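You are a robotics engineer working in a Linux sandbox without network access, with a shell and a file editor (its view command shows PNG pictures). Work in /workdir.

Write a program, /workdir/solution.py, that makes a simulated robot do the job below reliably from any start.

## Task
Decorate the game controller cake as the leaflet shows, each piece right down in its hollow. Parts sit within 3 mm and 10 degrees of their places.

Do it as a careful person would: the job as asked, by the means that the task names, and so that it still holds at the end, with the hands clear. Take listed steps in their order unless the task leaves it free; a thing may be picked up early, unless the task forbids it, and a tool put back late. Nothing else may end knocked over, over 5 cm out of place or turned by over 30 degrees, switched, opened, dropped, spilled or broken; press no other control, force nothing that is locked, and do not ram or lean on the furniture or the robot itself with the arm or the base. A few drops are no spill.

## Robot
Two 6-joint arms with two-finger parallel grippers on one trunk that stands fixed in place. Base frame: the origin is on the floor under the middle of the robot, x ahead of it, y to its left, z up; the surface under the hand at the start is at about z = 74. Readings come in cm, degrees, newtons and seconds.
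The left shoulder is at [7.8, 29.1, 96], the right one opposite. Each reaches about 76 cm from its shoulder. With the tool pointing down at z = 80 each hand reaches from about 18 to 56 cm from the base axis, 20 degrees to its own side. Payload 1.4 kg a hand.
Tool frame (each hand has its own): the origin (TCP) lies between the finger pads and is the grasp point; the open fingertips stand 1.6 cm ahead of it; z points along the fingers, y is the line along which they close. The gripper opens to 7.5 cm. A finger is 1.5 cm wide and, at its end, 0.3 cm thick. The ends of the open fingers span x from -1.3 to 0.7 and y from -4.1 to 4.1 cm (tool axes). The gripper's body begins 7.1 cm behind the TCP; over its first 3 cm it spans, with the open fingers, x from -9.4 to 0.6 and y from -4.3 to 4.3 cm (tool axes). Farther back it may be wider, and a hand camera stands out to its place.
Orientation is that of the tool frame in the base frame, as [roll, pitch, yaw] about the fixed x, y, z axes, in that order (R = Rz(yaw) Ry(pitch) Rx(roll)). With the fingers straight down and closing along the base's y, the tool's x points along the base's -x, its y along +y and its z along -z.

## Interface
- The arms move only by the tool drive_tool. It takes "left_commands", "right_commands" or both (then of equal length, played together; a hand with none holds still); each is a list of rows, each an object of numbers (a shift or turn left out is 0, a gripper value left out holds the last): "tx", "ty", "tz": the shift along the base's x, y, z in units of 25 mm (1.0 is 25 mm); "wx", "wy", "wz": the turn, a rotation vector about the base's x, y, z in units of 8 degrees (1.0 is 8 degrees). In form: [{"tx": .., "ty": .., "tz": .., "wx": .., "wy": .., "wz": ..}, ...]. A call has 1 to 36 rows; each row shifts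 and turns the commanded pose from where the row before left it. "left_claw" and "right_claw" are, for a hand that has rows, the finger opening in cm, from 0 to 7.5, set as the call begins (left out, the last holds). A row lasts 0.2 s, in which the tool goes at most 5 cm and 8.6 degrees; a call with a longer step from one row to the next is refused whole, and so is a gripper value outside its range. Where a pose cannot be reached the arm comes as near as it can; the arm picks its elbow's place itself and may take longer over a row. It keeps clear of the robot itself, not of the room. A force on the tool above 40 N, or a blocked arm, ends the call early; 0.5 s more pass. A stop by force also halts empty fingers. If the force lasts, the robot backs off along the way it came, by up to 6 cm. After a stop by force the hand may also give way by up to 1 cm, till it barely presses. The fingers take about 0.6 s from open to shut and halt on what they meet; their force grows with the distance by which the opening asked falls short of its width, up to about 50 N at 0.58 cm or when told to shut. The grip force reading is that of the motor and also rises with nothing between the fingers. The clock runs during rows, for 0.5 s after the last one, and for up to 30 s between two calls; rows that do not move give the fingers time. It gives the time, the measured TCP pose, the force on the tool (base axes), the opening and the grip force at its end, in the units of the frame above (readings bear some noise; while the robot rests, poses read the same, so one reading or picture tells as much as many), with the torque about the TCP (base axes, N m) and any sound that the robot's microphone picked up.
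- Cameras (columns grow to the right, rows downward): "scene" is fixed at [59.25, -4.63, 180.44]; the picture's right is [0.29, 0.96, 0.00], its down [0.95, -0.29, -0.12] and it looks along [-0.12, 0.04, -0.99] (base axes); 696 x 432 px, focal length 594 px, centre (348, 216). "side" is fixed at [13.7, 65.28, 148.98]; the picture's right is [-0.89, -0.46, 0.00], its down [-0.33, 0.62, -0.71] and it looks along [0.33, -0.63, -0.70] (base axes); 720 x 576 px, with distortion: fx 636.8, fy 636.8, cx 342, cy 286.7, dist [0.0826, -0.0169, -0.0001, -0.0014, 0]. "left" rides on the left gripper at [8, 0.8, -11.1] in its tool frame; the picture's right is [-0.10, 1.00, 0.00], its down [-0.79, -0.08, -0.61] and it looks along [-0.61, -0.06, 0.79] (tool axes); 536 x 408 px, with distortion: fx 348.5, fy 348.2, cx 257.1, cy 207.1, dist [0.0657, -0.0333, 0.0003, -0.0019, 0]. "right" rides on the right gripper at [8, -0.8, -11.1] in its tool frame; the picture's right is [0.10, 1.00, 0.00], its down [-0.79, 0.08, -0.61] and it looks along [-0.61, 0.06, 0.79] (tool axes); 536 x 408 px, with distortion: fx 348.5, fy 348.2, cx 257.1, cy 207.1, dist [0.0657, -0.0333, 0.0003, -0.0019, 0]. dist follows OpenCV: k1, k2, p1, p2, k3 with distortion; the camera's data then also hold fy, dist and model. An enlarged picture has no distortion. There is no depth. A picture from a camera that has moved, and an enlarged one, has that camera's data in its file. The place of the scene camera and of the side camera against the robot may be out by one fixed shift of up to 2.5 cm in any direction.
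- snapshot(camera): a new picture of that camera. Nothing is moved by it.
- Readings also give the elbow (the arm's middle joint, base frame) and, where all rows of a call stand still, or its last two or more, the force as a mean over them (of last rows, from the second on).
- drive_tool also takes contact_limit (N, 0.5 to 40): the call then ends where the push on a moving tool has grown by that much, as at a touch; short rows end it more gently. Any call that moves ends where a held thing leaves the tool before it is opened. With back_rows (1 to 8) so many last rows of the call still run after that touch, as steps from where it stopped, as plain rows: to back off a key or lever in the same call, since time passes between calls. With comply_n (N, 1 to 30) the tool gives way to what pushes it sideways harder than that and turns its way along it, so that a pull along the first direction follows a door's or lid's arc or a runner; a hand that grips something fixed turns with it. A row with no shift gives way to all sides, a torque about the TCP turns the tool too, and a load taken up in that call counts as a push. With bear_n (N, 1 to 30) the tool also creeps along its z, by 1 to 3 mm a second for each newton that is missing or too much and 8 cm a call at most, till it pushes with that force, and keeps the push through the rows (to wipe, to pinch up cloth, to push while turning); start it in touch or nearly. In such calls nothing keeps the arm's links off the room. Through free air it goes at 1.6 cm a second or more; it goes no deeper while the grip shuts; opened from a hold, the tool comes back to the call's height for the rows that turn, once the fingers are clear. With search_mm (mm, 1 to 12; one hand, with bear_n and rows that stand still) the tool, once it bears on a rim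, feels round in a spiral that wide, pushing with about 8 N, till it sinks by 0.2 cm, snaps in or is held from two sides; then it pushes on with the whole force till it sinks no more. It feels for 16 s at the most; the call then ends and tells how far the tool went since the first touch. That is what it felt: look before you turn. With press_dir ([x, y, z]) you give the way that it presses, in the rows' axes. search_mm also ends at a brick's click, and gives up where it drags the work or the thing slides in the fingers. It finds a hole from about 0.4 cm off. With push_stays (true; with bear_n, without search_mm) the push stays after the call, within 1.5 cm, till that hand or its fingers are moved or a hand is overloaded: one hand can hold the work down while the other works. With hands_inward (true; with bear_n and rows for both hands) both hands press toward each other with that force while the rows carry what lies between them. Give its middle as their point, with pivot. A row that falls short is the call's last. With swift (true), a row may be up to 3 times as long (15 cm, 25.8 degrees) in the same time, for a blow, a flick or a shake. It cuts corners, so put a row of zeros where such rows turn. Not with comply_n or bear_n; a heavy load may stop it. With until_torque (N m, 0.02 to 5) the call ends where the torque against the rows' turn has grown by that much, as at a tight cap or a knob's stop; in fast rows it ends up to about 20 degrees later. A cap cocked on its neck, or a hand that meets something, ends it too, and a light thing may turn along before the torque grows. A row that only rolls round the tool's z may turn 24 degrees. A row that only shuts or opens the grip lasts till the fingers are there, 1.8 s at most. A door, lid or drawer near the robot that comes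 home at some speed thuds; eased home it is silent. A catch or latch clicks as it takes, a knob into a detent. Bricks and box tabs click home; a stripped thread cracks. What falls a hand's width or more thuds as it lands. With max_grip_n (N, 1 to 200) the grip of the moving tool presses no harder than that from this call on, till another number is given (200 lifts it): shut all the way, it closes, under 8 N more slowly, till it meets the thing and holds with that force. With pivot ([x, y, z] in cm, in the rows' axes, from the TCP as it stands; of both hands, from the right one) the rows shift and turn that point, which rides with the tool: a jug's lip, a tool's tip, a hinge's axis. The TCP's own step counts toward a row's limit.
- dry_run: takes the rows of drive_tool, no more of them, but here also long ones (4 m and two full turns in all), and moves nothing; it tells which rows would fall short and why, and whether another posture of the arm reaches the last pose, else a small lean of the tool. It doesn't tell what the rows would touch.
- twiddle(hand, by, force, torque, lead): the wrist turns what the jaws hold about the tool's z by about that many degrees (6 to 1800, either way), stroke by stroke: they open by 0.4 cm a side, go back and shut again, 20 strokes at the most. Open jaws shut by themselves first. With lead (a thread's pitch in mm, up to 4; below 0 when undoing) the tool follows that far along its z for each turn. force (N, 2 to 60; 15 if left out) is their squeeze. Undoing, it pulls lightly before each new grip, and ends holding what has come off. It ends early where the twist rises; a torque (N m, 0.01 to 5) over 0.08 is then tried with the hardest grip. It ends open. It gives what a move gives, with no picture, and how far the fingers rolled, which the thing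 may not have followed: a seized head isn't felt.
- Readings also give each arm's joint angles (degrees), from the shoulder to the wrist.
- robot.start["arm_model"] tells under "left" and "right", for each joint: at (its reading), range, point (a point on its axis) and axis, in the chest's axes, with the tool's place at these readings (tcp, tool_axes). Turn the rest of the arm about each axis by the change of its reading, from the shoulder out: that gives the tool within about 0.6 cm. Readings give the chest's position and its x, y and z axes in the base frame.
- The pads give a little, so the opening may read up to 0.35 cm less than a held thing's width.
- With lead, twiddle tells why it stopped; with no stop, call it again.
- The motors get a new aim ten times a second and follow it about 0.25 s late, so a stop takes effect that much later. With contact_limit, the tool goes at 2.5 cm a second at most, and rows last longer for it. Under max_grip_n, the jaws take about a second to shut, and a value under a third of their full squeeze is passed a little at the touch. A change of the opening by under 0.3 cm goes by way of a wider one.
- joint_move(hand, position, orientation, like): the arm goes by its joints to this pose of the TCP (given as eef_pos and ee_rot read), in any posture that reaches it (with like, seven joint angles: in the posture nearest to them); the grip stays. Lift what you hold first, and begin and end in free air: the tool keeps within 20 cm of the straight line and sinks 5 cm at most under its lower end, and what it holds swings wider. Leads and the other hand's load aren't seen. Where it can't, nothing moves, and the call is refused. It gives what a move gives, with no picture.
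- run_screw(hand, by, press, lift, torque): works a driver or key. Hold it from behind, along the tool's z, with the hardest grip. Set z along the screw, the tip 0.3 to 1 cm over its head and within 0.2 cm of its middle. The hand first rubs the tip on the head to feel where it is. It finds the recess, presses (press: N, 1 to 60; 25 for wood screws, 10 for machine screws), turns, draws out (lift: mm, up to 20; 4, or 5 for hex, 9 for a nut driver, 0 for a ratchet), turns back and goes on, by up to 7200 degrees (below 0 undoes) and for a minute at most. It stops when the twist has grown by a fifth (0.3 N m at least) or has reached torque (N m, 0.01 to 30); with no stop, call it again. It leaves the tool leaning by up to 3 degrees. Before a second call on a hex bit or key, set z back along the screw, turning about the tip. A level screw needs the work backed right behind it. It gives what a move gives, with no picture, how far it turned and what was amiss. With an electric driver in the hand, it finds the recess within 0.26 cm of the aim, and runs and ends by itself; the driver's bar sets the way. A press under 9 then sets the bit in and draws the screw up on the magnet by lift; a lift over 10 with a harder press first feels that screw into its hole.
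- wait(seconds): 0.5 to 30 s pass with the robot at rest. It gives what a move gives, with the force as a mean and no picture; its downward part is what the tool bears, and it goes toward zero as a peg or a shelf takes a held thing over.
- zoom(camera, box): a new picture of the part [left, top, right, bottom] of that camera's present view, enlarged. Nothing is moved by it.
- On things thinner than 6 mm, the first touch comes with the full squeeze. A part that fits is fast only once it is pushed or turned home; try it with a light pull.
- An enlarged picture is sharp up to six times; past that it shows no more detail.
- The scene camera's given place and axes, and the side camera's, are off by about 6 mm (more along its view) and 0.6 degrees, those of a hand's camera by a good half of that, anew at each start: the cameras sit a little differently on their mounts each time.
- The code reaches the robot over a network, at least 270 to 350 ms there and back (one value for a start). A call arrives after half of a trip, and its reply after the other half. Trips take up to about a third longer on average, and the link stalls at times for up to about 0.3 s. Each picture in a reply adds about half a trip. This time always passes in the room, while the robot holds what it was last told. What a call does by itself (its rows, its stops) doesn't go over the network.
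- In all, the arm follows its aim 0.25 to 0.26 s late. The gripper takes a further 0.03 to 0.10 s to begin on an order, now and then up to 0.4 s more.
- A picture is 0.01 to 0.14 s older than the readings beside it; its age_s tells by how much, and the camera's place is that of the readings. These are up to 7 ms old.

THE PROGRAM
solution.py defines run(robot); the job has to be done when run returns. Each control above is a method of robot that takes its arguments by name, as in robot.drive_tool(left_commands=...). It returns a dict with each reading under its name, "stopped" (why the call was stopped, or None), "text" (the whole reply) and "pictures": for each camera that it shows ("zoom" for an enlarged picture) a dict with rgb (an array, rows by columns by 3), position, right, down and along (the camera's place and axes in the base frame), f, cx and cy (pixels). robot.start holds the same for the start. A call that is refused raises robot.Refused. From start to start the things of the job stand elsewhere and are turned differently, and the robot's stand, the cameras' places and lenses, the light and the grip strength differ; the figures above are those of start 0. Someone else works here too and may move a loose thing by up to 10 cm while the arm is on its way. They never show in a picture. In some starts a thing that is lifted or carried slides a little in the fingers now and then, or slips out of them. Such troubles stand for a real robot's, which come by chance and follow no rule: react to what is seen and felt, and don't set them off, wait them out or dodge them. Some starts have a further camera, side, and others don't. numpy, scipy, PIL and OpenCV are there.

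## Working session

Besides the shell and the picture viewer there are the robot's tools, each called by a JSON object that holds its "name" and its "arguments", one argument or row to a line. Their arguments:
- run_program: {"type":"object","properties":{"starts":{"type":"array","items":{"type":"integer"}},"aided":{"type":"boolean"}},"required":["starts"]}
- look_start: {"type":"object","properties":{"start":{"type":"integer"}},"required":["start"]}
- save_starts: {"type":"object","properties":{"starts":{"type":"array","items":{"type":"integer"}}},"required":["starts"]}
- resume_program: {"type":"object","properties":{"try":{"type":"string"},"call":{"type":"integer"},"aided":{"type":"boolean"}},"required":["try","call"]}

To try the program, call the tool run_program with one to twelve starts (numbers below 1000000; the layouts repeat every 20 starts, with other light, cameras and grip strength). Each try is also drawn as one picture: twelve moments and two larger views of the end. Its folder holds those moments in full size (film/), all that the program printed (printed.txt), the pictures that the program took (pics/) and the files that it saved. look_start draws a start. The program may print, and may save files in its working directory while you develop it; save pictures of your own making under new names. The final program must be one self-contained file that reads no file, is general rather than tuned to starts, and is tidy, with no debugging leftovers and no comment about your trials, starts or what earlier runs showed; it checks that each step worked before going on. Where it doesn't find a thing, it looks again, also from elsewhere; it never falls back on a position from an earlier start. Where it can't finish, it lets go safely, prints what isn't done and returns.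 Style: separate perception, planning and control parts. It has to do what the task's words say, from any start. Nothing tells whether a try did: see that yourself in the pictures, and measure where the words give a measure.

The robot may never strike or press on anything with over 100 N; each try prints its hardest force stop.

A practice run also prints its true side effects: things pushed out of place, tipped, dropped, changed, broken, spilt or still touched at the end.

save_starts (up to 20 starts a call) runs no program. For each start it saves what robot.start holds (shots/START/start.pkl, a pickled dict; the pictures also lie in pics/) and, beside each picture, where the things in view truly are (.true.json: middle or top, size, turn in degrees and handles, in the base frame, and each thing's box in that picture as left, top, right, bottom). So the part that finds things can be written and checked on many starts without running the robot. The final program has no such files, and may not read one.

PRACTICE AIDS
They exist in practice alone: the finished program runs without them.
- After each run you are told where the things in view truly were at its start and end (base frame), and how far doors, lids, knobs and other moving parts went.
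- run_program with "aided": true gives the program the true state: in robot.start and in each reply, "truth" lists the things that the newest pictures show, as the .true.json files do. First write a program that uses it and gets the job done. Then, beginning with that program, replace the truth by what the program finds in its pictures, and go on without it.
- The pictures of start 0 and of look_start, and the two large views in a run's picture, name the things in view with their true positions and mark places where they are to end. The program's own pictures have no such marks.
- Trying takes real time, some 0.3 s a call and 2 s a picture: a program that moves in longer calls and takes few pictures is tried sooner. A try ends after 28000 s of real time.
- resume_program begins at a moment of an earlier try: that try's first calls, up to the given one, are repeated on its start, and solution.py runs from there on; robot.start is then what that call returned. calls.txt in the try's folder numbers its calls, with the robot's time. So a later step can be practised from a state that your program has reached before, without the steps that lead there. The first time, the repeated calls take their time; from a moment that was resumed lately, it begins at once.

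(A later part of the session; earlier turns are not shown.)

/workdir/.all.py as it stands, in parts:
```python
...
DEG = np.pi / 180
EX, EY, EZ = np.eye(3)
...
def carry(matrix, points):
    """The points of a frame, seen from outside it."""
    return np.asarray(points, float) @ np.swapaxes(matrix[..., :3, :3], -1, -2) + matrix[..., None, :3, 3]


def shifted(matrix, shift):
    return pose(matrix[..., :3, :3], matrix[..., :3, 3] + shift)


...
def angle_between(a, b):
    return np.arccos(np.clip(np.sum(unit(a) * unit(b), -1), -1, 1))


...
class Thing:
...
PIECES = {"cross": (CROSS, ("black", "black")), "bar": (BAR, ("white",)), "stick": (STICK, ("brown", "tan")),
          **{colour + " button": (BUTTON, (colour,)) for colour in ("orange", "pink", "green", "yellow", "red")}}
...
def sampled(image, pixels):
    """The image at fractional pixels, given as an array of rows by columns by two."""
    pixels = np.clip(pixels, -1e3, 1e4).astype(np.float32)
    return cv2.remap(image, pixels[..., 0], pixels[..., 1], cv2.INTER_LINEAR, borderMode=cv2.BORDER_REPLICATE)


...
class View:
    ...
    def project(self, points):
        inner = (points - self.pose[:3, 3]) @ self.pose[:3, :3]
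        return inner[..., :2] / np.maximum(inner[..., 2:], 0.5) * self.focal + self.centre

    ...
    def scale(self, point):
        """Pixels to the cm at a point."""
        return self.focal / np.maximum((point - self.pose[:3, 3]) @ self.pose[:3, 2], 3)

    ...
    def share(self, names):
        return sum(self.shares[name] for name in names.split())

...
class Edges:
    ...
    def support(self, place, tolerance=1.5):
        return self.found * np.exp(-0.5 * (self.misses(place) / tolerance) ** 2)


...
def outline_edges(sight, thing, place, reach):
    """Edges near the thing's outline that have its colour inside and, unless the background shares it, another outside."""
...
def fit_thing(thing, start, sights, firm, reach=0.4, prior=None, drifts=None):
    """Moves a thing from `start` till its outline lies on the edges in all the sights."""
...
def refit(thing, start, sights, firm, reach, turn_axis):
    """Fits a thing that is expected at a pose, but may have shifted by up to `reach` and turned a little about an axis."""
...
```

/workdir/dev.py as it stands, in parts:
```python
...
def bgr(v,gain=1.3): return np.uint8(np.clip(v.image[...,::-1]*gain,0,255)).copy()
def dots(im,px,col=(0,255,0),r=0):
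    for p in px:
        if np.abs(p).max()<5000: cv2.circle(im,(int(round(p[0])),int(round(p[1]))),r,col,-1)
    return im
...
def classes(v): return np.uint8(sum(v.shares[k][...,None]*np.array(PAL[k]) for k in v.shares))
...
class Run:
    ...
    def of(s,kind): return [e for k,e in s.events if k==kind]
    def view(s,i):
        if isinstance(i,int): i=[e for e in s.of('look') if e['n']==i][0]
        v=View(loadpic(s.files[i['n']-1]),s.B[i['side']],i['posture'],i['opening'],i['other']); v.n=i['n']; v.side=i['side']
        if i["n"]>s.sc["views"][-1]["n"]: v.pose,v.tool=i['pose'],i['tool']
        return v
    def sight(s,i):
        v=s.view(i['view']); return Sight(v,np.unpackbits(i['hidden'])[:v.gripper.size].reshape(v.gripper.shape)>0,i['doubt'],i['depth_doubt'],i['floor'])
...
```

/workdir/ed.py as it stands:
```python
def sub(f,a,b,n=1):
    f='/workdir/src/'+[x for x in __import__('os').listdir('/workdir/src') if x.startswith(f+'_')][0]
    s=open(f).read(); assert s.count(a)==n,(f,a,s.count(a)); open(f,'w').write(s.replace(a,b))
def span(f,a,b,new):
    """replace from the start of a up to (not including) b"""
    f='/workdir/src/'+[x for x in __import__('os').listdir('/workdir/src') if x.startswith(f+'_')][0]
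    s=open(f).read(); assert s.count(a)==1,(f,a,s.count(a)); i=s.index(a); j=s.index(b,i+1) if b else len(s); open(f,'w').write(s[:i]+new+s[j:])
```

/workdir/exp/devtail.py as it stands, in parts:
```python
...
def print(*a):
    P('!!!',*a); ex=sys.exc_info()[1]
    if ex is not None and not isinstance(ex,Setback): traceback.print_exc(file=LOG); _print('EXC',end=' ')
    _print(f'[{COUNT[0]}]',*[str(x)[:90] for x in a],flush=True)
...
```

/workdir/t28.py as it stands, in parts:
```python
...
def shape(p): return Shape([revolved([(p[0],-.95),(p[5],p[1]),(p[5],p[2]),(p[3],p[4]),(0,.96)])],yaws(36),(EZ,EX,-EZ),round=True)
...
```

```bash
cd /workdir; cat src/c_vision.py
```

```text
# =====================================================================================================================
# Perception, first part: pictures, colours, and fitting shapes to edges.
# =====================================================================================================================

# Mean and spread of log(red / green), log(blue / green) and log(brightness), all relative to the table's wood.
COLOURS = {
    "wood": ((0.0, 0.0, 0.0), (0.05, 0.07, 0.35)),
    "tan": ((0.05, -0.22, -0.25), (0.06, 0.08, 0.4)),
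    "purple": ((0.06, 0.87, -0.15), (0.07, 0.14, 0.45)),
    "teal": ((-0.42, 0.39, -0.1), (0.07, 0.08, 0.4)),
    "blue": ((-0.65, 0.72, -0.5), (0.1, 0.1, 0.4)),
    "white": ((-0.13, 0.26, 0.05), (0.06, 0.08, 0.38)),
    "black": ((-0.16, 0.36, -1.15), (0.07, 0.09, 0.3)),
    "brown": ((0.13, 0.14, -0.85), (0.1, 0.08, 0.3)),
    "pink": ((0.42, 0.53, -0.1), (0.12, 0.1, 0.4)),
    "red": ((1.0, 0.32, -0.6), (0.17, 0.14, 0.4)),
    "orange": ((0.52, -0.62, -0.4), (0.13, 0.22, 0.4)),
    "yellow": ((0.01, -0.85, -0.2), (0.1, 0.22, 0.4)),
    "green": ((-0.72, -0.38, -0.6), (0.16, 0.2, 0.4)),
}
WOOD_TINT = np.array([0.18, -0.39])


def sampled(image, pixels):
    """The image at fractional pixels, given as an array of rows by columns by two."""
    pixels = np.clip(pixels, -1e3, 1e4).astype(np.float32)
    return cv2.remap(image, pixels[..., 0], pixels[..., 1], cv2.INTER_LINEAR, borderMode=cv2.BORDER_REPLICATE)


def blurred(image, sigma):
    return cv2.GaussianBlur(image.astype(np.float32), (0, 0), sigma)


def disc(radius):
    return cv2.getStructuringElement(cv2.MORPH_ELLIPSE, (2 * int(round(radius)) + 1,) * 2)


def fill(canvas, corners, value=1):
    cv2.fillPoly(canvas, [np.int32(np.clip(corners, -5e3, 5e3) * 8)], value, shift=3)


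def hull(points):
    """Indices of the corners of the convex hull of 2-d points, counterclockwise with y up."""
    return cv2.convexHull(np.float32(points), returnPoints=False)[:, 0]


class View:
    """A picture without distortion, with the place of its camera and what the own gripper covers of it."""

    def __init__(self, picture, body, posture, opening, other_arm=()):
        self.image = picture["rgb"].astype(np.float32)
        self.focal, self.centre = picture["f"], np.array([picture["cx"], picture["cy"]]) - 0.5
        self.size = np.array(self.image.shape[1::-1])
        self.body, self.posture, self.opening, self.other_arm = body, posture, opening, other_arm
        self.update()

    def update(self):
        """Takes up what is now known of the arm and its camera."""
        self.tool = self.body.tool(self.posture)
        self.pose = self.tool @ self.body.mount
        self.gripper = self.mask([carry(self.tool, part) for part in gripper_parts(self.opening)[:-1]], 0.06)
        self.covered = self.gripper | self.mask(self.other_arm, 0.15)
        self.tint = self.body.tint
        self.__dict__.pop("features", None)
        self.__dict__.pop("shares", None)

    def move(self, matrix):
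        """Corrects the place of the camera, and of the tool that it rides on."""
        self.pose, self.tool = matrix @ self.pose, matrix @ self.tool

    def project(self, points):
        inner = (points - self.pose[:3, 3]) @ self.pose[:3, :3]
        return inner[..., :2] / np.maximum(inner[..., 2:], 0.5) * self.focal + self.centre

    def rays(self, pixels):
        flat = (np.asarray(pixels) - self.centre) / self.focal
        return unit(np.concatenate([flat, np.ones_like(flat[..., :1])], -1) @ self.pose[:3, :3].T)

    def on_level(self, pixels, height):
        rays = self.rays(pixels)
        return self.pose[:3, 3] + rays * (height - self.pose[2, 3]) / np.minimum(rays[..., 2:], -0.02)

    def scale(self, point):
        """Pixels to the cm at a point."""
        return self.focal / np.maximum((point - self.pose[:3, 3]) @ self.pose[:3, 2], 3)

    def shows(self, pixels, hidden):
        inside = np.all((pixels >= 1) & (pixels <= self.size - 2), -1)
        whole = np.clip(np.rint(pixels), 0, self.size - 1).astype(int)
        return inside & ~hidden[whole[..., 1], whole[..., 0]]

    def mask(self, parts, margin=0.0):
        canvas = np.zeros(self.size[::-1], np.uint8)
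        for part in parts:
            if np.all((part - self.pose[:3, 3]) @ self.pose[:3, 2] < 1):
                continue
            pixels = self.project(part)
            corners = np.clip(pixels[hull(pixels)], -5e3, 5e3)
            fill(canvas, corners)
            width = int(2 * margin * self.scale(part.mean(0)))
            if width:
                cv2.polylines(canvas, [np.int32(corners)], True, 1, min(width, 200))
        return canvas > 0

    @cached_property
    def features(self):
        smooth = blurred(self.image, 1.0) + 6
        light = smooth.mean(-1)
        usual = np.clip(np.percentile(light[~self.gripper | self.gripper.all()], 60), 60, 150)
        logs = np.log(smooth)
        return np.stack([logs[..., 0] - logs[..., 1] - self.tint[0], logs[..., 2] - logs[..., 1] - self.tint[1],
                         np.log(light / usual)], -1).astype(np.float32)

    @cached_property
    def shares(self):
        """For each colour, how likely each pixel is to have it."""
        odds = {}
        for name, (mean, spread) in COLOURS.items():
            distance = (((self.features - np.float32(mean)) / np.float32(spread)) ** 2).sum(-1)
            odds[name] = (1 + distance / 6) ** -4.5 / np.float32(np.prod(spread) ** 0.5)
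        total = sum(odds.values())
        return {name: odd / total for name, odd in odds.items()}

    def share(self, names):
        return sum(self.shares[name] for name in names.split())

    def wood_tint(self):
        return self.tint + np.median(self.features[(self.shares["wood"] > 0.5) & ~self.gripper, :2], 0)


@dataclass
class Edges:
    """Points of a model, in its own frame, and where along their normals a picture shows them."""

    view: View
    points: np.ndarray
    pixels: np.ndarray
    normals: np.ndarray
    found: np.ndarray  # between 0 and 1

    def misses(self, place):
        return np.sum((self.view.project(carry(place, self.points)) - self.pixels) * self.normals, 1)

    def slopes(self, place):
        """How each miss changes with a nudge of the place."""
        view, points = self.view, carry(place, self.points)
        inner = (points - view.pose[:3, 3]) @ view.pose[:3, :3]
        depth = -np.sum(self.normals * inner[:, :2], 1) / inner[:, 2]
        push = view.focal / inner[:, 2:] * np.c_[self.normals, depth] @ view.pose[:3, :3].T
        return np.c_[push, np.cross(points - place[:3, 3], push)]

    def support(self, place, tolerance=1.5):
        return self.found * np.exp(-0.5 * (self.misses(place) / tolerance) ** 2)


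def spreads(shift, turning):
    """Six spreads of a pose, from one or three of its position and one or three of its orientation."""
    return np.r_[shift * np.ones(3), turning * np.ones(3)]


def firmness(shift, turning, axes=np.eye(3)):
    """Information matrix of a pose that is known to these spreads along and about the given axes."""
    both = np.kron(np.eye(2), axes)
    return both @ np.diag(spreads(shift, turning) ** -2) @ both.T


def settle(place, edges, tolerance, prior, firm, drifts, drift_firms):
    """Robust least squares: the place that fits the edges and the prior, where each view may be shifted a little.

    Returns the place and the views' shifts.
    """
    for _ in range(3):
        normal = block_diag(firm, *drift_firms)
        pull = normal @ np.r_[difference(place, prior), np.ravel(drifts)]
        for index, (edge, drift) in enumerate(zip(edges, drifts)):
            misses, slopes = edge.misses(shifted(place, drift)), edge.slopes(shifted(place, drift))
            weights = edge.found / (1 + (misses / tolerance) ** 2) ** 2 / tolerance ** 2 / 3
            rows = np.zeros((len(misses), len(pull)))
            rows[:, :6], rows[:, 6 + 3 * index:9 + 3 * index] = slopes, slopes[:, :3]
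            normal += rows.T @ (rows * weights[:, None])
            pull += rows.T @ (weights * misses)
        step = -np.linalg.solve(normal, pull)
        place, drifts = nudged(place, step[:6]), drifts + step[6:].reshape(-1, 3)
    return place, drifts


def along_border(corners, pixels, spacing):
    """Evenly spaced points on a closed polygon, and its normals there in the picture, which point out of it."""
    sides = np.roll(pixels, -1, 0) - pixels
    lengths = np.linalg.norm(sides, axis=1)
    ends = np.cumsum(lengths)
    at = np.linspace(0, ends[-1], int(np.clip(ends[-1] / spacing, 16, 160)), endpoint=False)
    side = np.minimum(np.searchsorted(ends, at, "right"), len(ends) - 1)
    part = 1 - (ends[side] - at) / np.maximum(lengths[side], 1e-9)
    sense = np.sign(np.sum(pixels[:, 0] * sides[:, 1] - pixels[:, 1] * sides[:, 0]))
    points = corners[side] + part[:, None] * (np.roll(corners, -1, 0) - corners)[side]
    return points, sense * unit(sides[side, ::-1] * [1, -1])


def best_peaks(strength, score, offsets):
    """In each row, the offset of the peak of `strength` that scores best, to a part of a pixel, and that score."""
    peaks = (strength[:, 1:-1] >= strength[:, :-2]) & (strength[:, 1:-1] > strength[:, 2:])
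    scores = score[:, 1:-1] * peaks
    rows, best = np.arange(len(score)), scores.argmax(1) + 1
    before, at, after = (strength[rows, best + k] for k in (-1, 0, 1))
    part = np.clip(0.5 * (before - after) / np.minimum(before - 2 * at + after, -1e-6), -0.5, 0.5)
    return offsets[best] + part, scores.max(1)


def best_shift(image, pixels, normals, reach):
    """The shift in the picture that lays a border on the steepest outward fall of the image."""
    step = max(1.0, reach / 12)
    smooth = blurred(image, 0.8 * step)
    shifts = np.stack(np.meshgrid(*[np.arange(-reach, reach + 0.1, step)] * 2), -1).reshape(-1, 1, 2)
    across = (step + 1) * normals
    fall = (sampled(smooth, pixels + shifts - across) - sampled(smooth, pixels + shifts + across)).sum(1)
    return shifts[np.argmax(fall * (1 - 0.1 * np.sum(shifts[:, 0] ** 2, 1) / reach ** 2)), 0]


def slid(view, place, shift):
    """The place moved across the view so that its picture shifts by so many pixels."""
    return shifted(place, view.pose[:3, :2] @ shift / view.scale(place[:3, 3]))


def silhouette(view, shape, place):
    """Points of the shape on its outline in the view, their normals in the picture, and the part of each."""
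    polygons = []
    for part in shape.parts:
        pixels = view.project(carry(place, part))
        corners = hull(pixels)
        polygons.append((part[corners], pixels[corners]))
    found = []
    for index, (corners, pixels) in enumerate(polygons):
        points, normals = along_border(corners, pixels, 3)
        keep = np.ones(len(points), bool)
        for _, other in polygons[:index] + polygons[index + 1:]:
            outward = unit((np.roll(other, -1, 0) - other)[:, ::-1] * [1, -1])
            keep &= (view.project(carry(place, points)) @ outward.T - np.sum(other * outward, 1)).max(1) > 1
        found.append((points[keep], normals[keep], np.full(keep.sum(), index)))
    return [np.concatenate(column) for column in zip(*found)]


@dataclass
class Sight:
    """A view of a thing: what is hidden in it, how far its camera may be off, and the level that it is sunk to."""

    view: View
    hidden: np.ndarray
    doubt: float = 0.001
    depth_doubt: float = 0.0
    floor: float = -np.inf

    def firmness(self, point):
        along = self.depth_doubt * unit(point - self.view.pose[:3, 3])
        return np.linalg.inv(self.doubt ** 2 * np.eye(3) + np.outer(along, along))


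def outline_edges(sight, thing, place, reach):
    """Edges near the thing's outline that have its colour inside and, unless the background shares it, another outside."""
    view, hidden = sight.view, sight.hidden
    points, normals, parts = silhouette(view, thing.shape, place)
    pixels = view.project(carry(place, points))
    keep = view.shows(pixels, hidden) & view.shows(pixels + 3 * normals, hidden) & (carry(place, points)[:, 2] > sight.floor)
    if not keep.any():
        return Edges(view, points[keep], pixels[keep], normals[keep], np.zeros(0))
    points, normals, parts, pixels = points[keep], normals[keep], parts[keep], pixels[keep]
    offsets = np.arange(-int(reach) - 6, int(reach) + 7.0)
    grid = pixels[:, None] + offsets[:, None] * normals[:, None]
    colour = sampled(view.image, grid)
    strength = np.linalg.norm(ndimage.gaussian_filter1d(colour, 1.2, 1, order=1), axis=2)
    beyond = pixels[:, None] + view.scale(place[:3, 3]) * np.array([0.6, 0.9, 1.2])[:, None] * normals[:, None]
    own, behind = (np.array([sampled(view.share(names), at) for names in thing.colours])[parts, np.arange(len(parts))]
                   for at in (grid, beyond))
    own, behind = ndimage.uniform_filter1d(own, 3, 1), np.median(behind, 1, keepdims=True)
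    contrast = strength / (strength + 0.02 * colour.mean(-1) + 0.3)
    score = contrast * (0.15 + np.roll(own, 3, 1)) * (1.1 - np.roll(own, -4, 1) * (1 - 0.55 * behind))
    score *= view.shows(grid, hidden) * (np.abs(offsets) <= reach) * (1 - 0.4 * (offsets / reach) ** 2)
    offset, best = best_peaks(strength, score, offsets)
    return Edges(view, points, pixels + offset[:, None] * normals, normals, np.clip((best - 0.08) / 0.3, 0, 1))


@dataclass
class Fit:
    place: np.ndarray
    support: float  # the part of the visible outline that lies on edges
    seen: int  # points of the outline that are visible
    drifts: np.ndarray = None  # for each sight, how far from the place it shows the thing
    supports: list = None  # for each sight


def fit_thing(thing, start, sights, firm, reach=0.4, prior=None, drifts=None):
    """Moves a thing from `start` till its outline lies on the edges in all the sights."""
    place, drifts = start, np.zeros((len(sights), 3)) if drifts is None else drifts
    scales = [sight.view.scale(start[:3, 3]) for sight in sights]
    for part in (1, 1, 0.5, 0.25, 0.12, 0):
        reaches = [max(3.0, part * reach * scale) for scale in scales]
        edges = [outline_edges(sight, thing, shifted(place, drift), pixels)
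                 for sight, drift, pixels in zip(sights, drifts, reaches)]
        place, drifts = settle(place, edges, max(reaches) / 2.5, start if prior is None else prior, firm, drifts,
                               [sight.firmness(start[:3, 3]) for sight in sights])
    supports = [edge.support(shifted(place, drift)) for edge, drift in zip(edges, drifts)]
    seen = sum(map(len, supports))
    return Fit(place, sum(map(np.sum, supports)) / (seen + 5), seen, drifts, [row.sum() / (len(row) + 5) for row in supports])


def rim_edges(view, cake, hidden, reach):
    """Edges near the visible rims of the hollows at which the blue rises to that of the icing."""
    borders = [along_border(rim, view.project(carry(cake, rim)), 2.5) for rim in map(Hollow.rim_points, HOLLOWS)]
    points, normals = (np.concatenate(column) for column in zip(*borders))
    pixels = view.project(carry(cake, points))
    keep = view.shows(pixels, hidden) & view.shows(pixels + 3 * normals, hidden) & view.shows(pixels - 3 * normals, hidden)
    points, pixels, normals = points[keep], pixels[keep], normals[keep]
    if not keep.any():
        return Edges(view, points, pixels, normals, np.zeros(0))
    offsets = np.arange(-int(reach) - 5, int(reach) + 6.0)
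    grid = pixels[:, None] + offsets[:, None] * normals[:, None]
    blue = sampled(view.image, grid)[..., 2]
    rise = ndimage.gaussian_filter1d(blue, 1.0, 1, order=1)
    icing = np.percentile(blue[:, -3], 70)
    bright = np.clip(4 * np.roll(blue, -4, 1) / icing - 2.4, 0, 1) * np.roll(sampled(view.shares["purple"], grid), -4, 1)
    score = np.maximum(rise, 0) / (np.abs(rise) + 0.02 * icing) * bright
    score *= view.shows(grid, hidden) * (np.abs(offsets) <= reach) * (1 - 0.3 * (offsets / reach) ** 2)
    offset, best = best_peaks(rise, score, offsets)
    return Edges(view, points, pixels + offset[:, None] * normals, normals, np.clip((best - 0.2) / 0.3, 0, 1))


def cake_edges(view, cake, hidden, seated, reach):
    """Edges near the rims and, more sparsely, near the seated pieces, each given with its sight and its pose on the cake."""
    rims = rim_edges(view, cake, hidden, reach)
    rows = [(rims.points, rims.pixels, rims.normals, rims.found)]
    for piece, sight, seat in seated:
        edges = outline_edges(sight, piece, cake @ seat, reach)
        rows.append([column[::4] for column in (carry(seat, edges.points), edges.pixels, edges.normals, edges.found)])
    return Edges(view, *map(np.concatenate, zip(*rows)))


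def icing_share(view):
    """How likely each pixel is to show the cake's lit top."""
    blue, purple = blurred(view.image[..., 2], 0.7), view.shares["purple"]
    if (purple > 0.5).sum() < 50:
        return 0 * purple
    return purple * np.clip(4 * blue / np.percentile(blue[purple > 0.5], 70) - 2.4, 0, 1)


def fit_cake(view, start, hidden, firm, reach, seated=()):
    """Fits the cake, which is expected within `reach` cm of `start`, by its rims and any pieces that sit in it.

    Returns the fit and the information matrix that the edges give it.
    """
    edges = cake_edges(view, start, hidden, seated, 2.5)
    if len(edges.points) < 12:
        return Fit(start, 0.0, 0), np.zeros((6, 6))
    points = carry(start, edges.points)
    scale = view.scale(points.mean(0))
    cake = slid(view, start, best_shift(-icing_share(view), view.project(points), edges.normals, reach * scale))
    for part in (1, 1, 0.6, 0.35, 0.2, 0):
        pixels = max(2.5, part * min(reach / 2, 0.8) * scale)
        edges = cake_edges(view, cake, hidden, seated, pixels)
        cake, _ = settle(cake, [edges], pixels / 2.5, start, firm, np.zeros((1, 3)), [1e6 * np.eye(3)])
    support, slopes = edges.support(cake, 1.2), edges.slopes(cake)
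    return Fit(cake, support.sum() / (len(support) + 5), len(support)), slopes.T @ (slopes * support[:, None]) / 3
```

```bash
cd /workdir; cat mont.py; cat > t35.py <<'E'
from dev import *
# t35.py run n... : overlays of the refits whose last view is picture n
R=Run(sys.argv[1]); ims=[]
for e in R.of('refit'):
    if e['sights'][-1]['view']['n'] in map(int,sys.argv[2:]):
        th=Thing(e['name'],*PIECES[e['name']])
        for s,d in zip(e['sights'],e['drifts']):
            S=R.sight(s); v=S.view; pl=shifted(e['place'],d); im=bgr(v,1.6)
            im[S.hidden]=im[S.hidden]*.7+np.array([0,0,40])
            ed=outline_edges(S,th,pl,3); sup=ed.support(pl); px=v.project(carry(pl,ed.points))
            for p,u in zip(px,sup): dots(im,[p],(0,int(255*u),int(255*(1-u))),1)
            c=v.project(pl[:3,3]); h=int(v.scale(pl[:3,3])*(th.shape.radius+.8)); x0,y0=np.int32(np.clip(c-h,0,v.size-2*h).clip(0))
            for a in (im,bgr(v,1.6),classes(v)): ims.append(cv2.resize(a[y0:y0+2*h,x0:x0+2*h],(330,330)))
rows=[np.hstack(ims[i:i+3]) for i in range(0,len(ims),3)]
if len(rows)%2: rows.append(0*rows[0])
cv2.imwrite('view/a.png',np.vstack([np.hstack(rows[i:i+2]) for i in range(0,len(rows),2)]))
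E
python t35.py runs/023_start44 130 132 125 126
```

```text
import sys,cv2,numpy as np
def mont(files,out,cols=3,h=None):
    a=[cv2.imread(f) if isinstance(f,str) else f for f in files]
    if h: a=[cv2.resize(x,(int(x.shape[1]*h/x.shape[0]),h),interpolation=cv2.INTER_AREA) for x in a]
    H=max(x.shape[0] for x in a);W=max(x.shape[1] for x in a)
    b=[]
    for x,f in zip(a,files):
        x=cv2.copyMakeBorder(x,0,H-x.shape[0],0,W-x.shape[1],0)
        if isinstance(f,str): cv2.putText(x,f.split('/')[-1][:-4],(4,14),0,.5,(0,255,255),1)
        b.append(x)
    while len(b)%cols:b.append(b[0]*0)
    cv2.imwrite(out,np.vstack([np.hstack(b[j:j+cols]) for j in range(0,len(b),cols)]))
if __name__=='__main__':
    mont(sys.argv[3:],'view/a.png',int(sys.argv[1]),int(sys.argv[2]))
```

View /workdir/view/a.png

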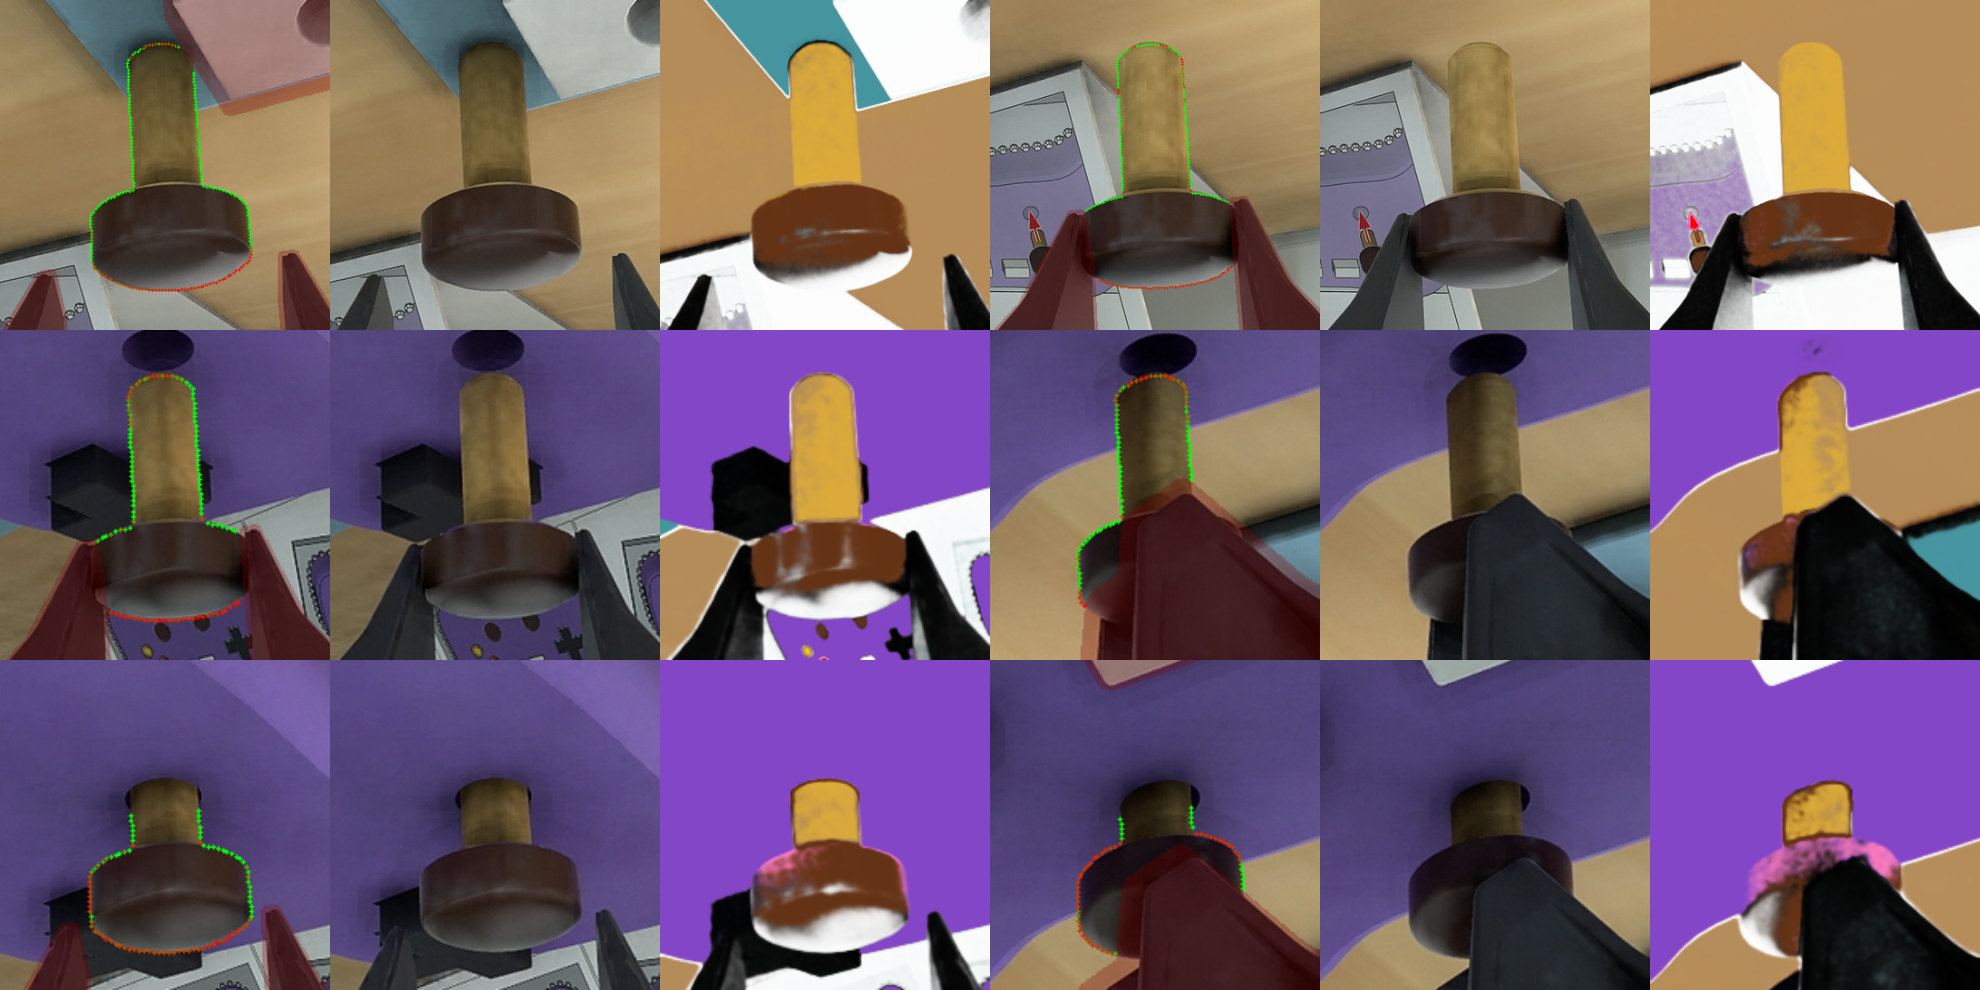

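```bash
cd /workdir; cp -r src data/src_r23; for d in runs/02[23]*; do echo -n "$d $(ls $d/pics 2>/dev/null| wc -l); "; done; echo
cat > t36.py <<'E'
from dev import *
# replay stick refits; print support and the change of pose against the recorded one
rows=[]
for run in sys.argv[1:]:
    R=Run(run)
    for e in R.of('refit'):
        if e['name']!='stick': continue
        th=Thing(e['name'],*PIECES[e['name']]); S=[R.sight(s) for s in e['sights']]
        f=fit_thing(th,e['start'],S,e['firm'],.3) if e['by']=='seated' else refit(th,e['start'],S,e['firm'],e['reach'],e['axis'])
        old=[outline_edges(s,th,shifted(e['place'],d),3).support(shifted(e['place'],d)) for s,d in zip(S,e['drifts'])]
        foot=lambda p:carry(p,[[0,0,-2.45]])[0]
        print(run[5:],S[-1].view.n,e['by'],np.round(f.supports,2),foot(f.place)-foot(e['place']),'%.1f'%(angle_between(f.place[:3,2],e['place'][:3,2])/DEG),'tilt %.1f'%(angle_between(f.place[:3,2],EZ)/DEG))
E
python t36.py runs/023_start{44,42} > /tmp/old.txt
python - <<'E'
from ed import *
sub('c','''WOOD_TINT = np.array([0.18, -0.39])
''','''WOOD_TINT = np.array([0.18, -0.39])
SHEEN = {"brown": "white black pink"}  # what a glossy colour may look like at its outline, where it mirrors things
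''')
sub('c','''    own, behind = (np.array([sampled(view.share(names), at) for names in thing.colours])[parts, np.arange(len(parts))]
                   for at in (grid, beyond))
''','''    shares = [view.share(names) + 0.6 * view.share(SHEEN.get(names, "")) for names in thing.colours]
    own, behind = (np.array([sampled(share, at) for share in shares])[parts, np.arange(len(parts))] for at in (grid, beyond))
''')
E
python t36.py runs/023_start{44,42} > /tmp/new.txt; paste <(cut -d'[' -f1,2 /tmp/old.txt) <(cut -d'[' -f2- /tmp/new.txt)
```

```text
runs/022_start0 296; runs/022_start1 310; runs/022_start13 282; runs/022_start15 276; runs/022_start17 368; runs/022_start19 314; runs/023_start42 330; runs/023_start43 48; runs/023_start44 304; runs/023_start45 48; runs/023_start46 48; runs/023_start48 50; runs/023_start51 56; runs/023_start52 48; runs/023_start54 394; runs/023_start56 310; 
023_start44 124 aim_at [0.78] 	0.92] [-0.  0.  0.] 0.0 tilt 0.9
023_start44 125 aim_at [0.71] 	0.88] [ 0.01 -0.01  0.01] 0.3 tilt 0.6
023_start44 126 check_hold [0.67] 	0.86] [-0.   -0.    0.01] 0.2 tilt 1.3
023_start44 128 measure [0.67 0.75] 	0.85 0.8 ] [-0.  0. -0.] 0.0 tilt 0.8
023_start44 130 measure [0.64 0.7 ] 	0.8  0.74] [ 0.    0.   -0.01] 0.1 tilt 0.7
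023_start44 132 seated [0.54 0.4 ] 	0.88 0.79] [-0.01 -0.02  0.02] 0.5 tilt 0.6
023_start44 136 aim_at [0.75] 	0.91] [ 0.   -0.   -0.01] 0.0 tilt 0.4
023_start44 137 aim_at [0.73] 	0.92] [ 0.  0. -0.] 0.0 tilt 0.6
023_start44 138 check_hold [0.7] 	0.9] [-0.01  0.01  0.01] 0.1 tilt 1.5
023_start44 140 measure [0.68 0.82] 	0.86 0.82] [ 0.    0.   -0.01] 0.1 tilt 1.2
023_start44 142 measure [0.7  0.76] 	0.88 0.76] [-0.  0. -0.] 0.1 tilt 1.5
023_start44 144 measure [0.7  0.74] 	0.9  0.75] [-0.  0. -0.] 0.1 tilt 1.3
023_start44 146 seated [0.72 0.46] 	0.9  0.82] [-0.03 -0.14 -0.02] 1.7 tilt 1.2
023_start44 148 seated [0.74 0.67] 	0.82 0.81] [-0.06 -0.08  0.03] 1.6 tilt 1.7
023_start44 148 seated [0.74 0.67] 	0.88 0.81] [-0.04 -0.01  0.01] 0.6 tilt 1.5
023_start42 142 aim_at [0.82] 	0.91] [ 0.01 -0.   -0.02] 0.1 tilt 0.7
023_start42 143 aim_at [0.76] 	0.93] [0. 0. 0.] 0.0 tilt 0.8
023_start42 144 check_hold [0.7] 	0.86] [-0.01  0.    0.02] 0.1 tilt 2.0
023_start42 146 measure [0.65 0.73] 	0.82 0.78] [-0.    0.   -0.02] 0.1 tilt 0.7
023_start42 148 measure [0.64 0.67] 	0.8  0.73] [-0.    0.   -0.01] 0.2 tilt 0.8
023_start42 150 seated [0.68 0.57] 	0.89 0.82] [ 0.02 -0.01  0.01] 0.3 tilt 0.5
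023_start42 151 aim_at [0.81] 	0.94] [ 0. -0.  0.] 0.0 tilt 0.8
023_start42 152 aim_at [0.76] 	0.96] [-0.  0.  0.] 0.0 tilt 0.9
023_start42 153 check_hold [0.7] 	0.88] [-0.03  0.    0.07] 0.8 tilt 0.9
023_start42 155 measure [0.66 0.77] 	0.81 0.83] [-0.   -0.01 -0.04] 0.4 tilt 0.9
023_start42 157 measure [0.65 0.76] 	0.76 0.79] [-0.    0.   -0.01] 0.1 tilt 1.6
023_start42 159 seated [0.49 0.55] 	0.85 0.82] [0.03 0.05 0.04] 1.4 tilt 0.1
023_start42 161 seated [0.71 0.59] 	0.84 0.75] [-0.07 -0.02  0.04] 0.9 tilt 1.8
023_start42 161 seated [0.7 0.7] 	0.81 0.82] [-0.04 -0.    0.03] 0.4 tilt 1.0
```

```bash
cd /workdir; for s in 43 45 46 48 51 52; do echo == $s; ls -la --time-style=full-iso runs/023_start$s | tail -n +4 | awk '{print $7,$9,$5}' | tr '\n' ';'; tail -2 runs/023_start$s/log.txt; tail -2 runs/023_start$s/calls.txt; done; free -m; nproc; cat /sys/fs/cgroup/memory.max /sys/fs/cgroup/memory.events 2>/dev/null; head -3 runs/023_start42/calls.txt; grep -m3 -n "=====" runs/023_start42/log.txt
```

```text
== 43
23:20:01.707543043 .link 4096;23:17:03.303535566 log.txt 82;23:19:56.424899799 pics 4096;23:16:06.607533189 printed.txt 0;23:16:05.074907810 solution.py 128530;[2|9] mount 0.71
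[7|19] mount 0.71
== 45
23:19:52.379542652 .link 4096;23:16:59.803535419 log.txt 82;23:19:47.003318450 pics 4096;23:16:06.212269532 printed.txt 0;23:16:04.684112277 solution.py 128530;[2|9] mount 0.73
[7|19] mount 0.71
== 46
23:19:52.235542646 .link 4096;23:17:01.131535474 log.txt 82;23:19:46.349801683 pics 4096;23:16:06.775533196 printed.txt 0;23:16:05.328110050 solution.py 128530;[2|9] mount 0.73
[7|19] mount 0.71
== 48
23:20:03.447543116 .link 4096;23:17:40.671537132 log.txt 100;23:19:58.381026639 pics 4096;23:16:38.686049686 printed.txt 0;23:16:37.182855776 solution.py 128530;[4|12] mount 0.72
[8|20] mount 0.71
== 51
23:20:05.959543221 .link 4096;23:20:14.307543571 log.txt 284;23:20:05.934587160 pics 4096;23:15:30.601919591 printed.txt 0;23:15:29.047541610 solution.py 128530;[22|52] locate bar [54.25 29.25 74.21] tilt 90 s[0.9  0.91] clear el [55, 33] 
[24|56] locate cross [64.65 28.25 74.55] tilt 0 s[0.94 0.88] clear el [64, 25] 
== 52
23:19:58.643542914 .link 4096;23:17:35.355536909 log.txt 82;23:19:53.210513478 pics 4096;23:16:37.225950736 printed.txt 0;23:16:35.721440285 solution.py 128530;[2|9] mount 0.69
[7|19] mount 0.50
               total        used        free      shared  buff/cache   available
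Mem:            3984         334        3519          13         354        3650
Swap:              0           0           0
2
1 1.4 s drive_tool
2 4.1 s drive_tool
3 5.2 s joint_move
16:[40|89] ===== cross t 1094 cpu 103 sim 315
33:[49|116] ===== bar t 1227 cpu 107 sim 396
55:[62|159] ===== bar t 1438 cpu 113 sim 525tail: cannot open 'runs/023_start43/calls.txt' for reading: No such file or directory
tail: cannot open 'runs/023_start45/calls.txt' for reading: No such file or directory
tail: cannot open 'runs/023_start46/calls.txt' for reading: No such file or directory
tail: cannot open 'runs/023_start48/calls.txt' for reading: No such file or directory
tail: cannot open 'runs/023_start51/calls.txt' for reading: No such file or directory
tail: cannot open 'runs/023_start52/calls.txt' for reading: No such file or directory
```

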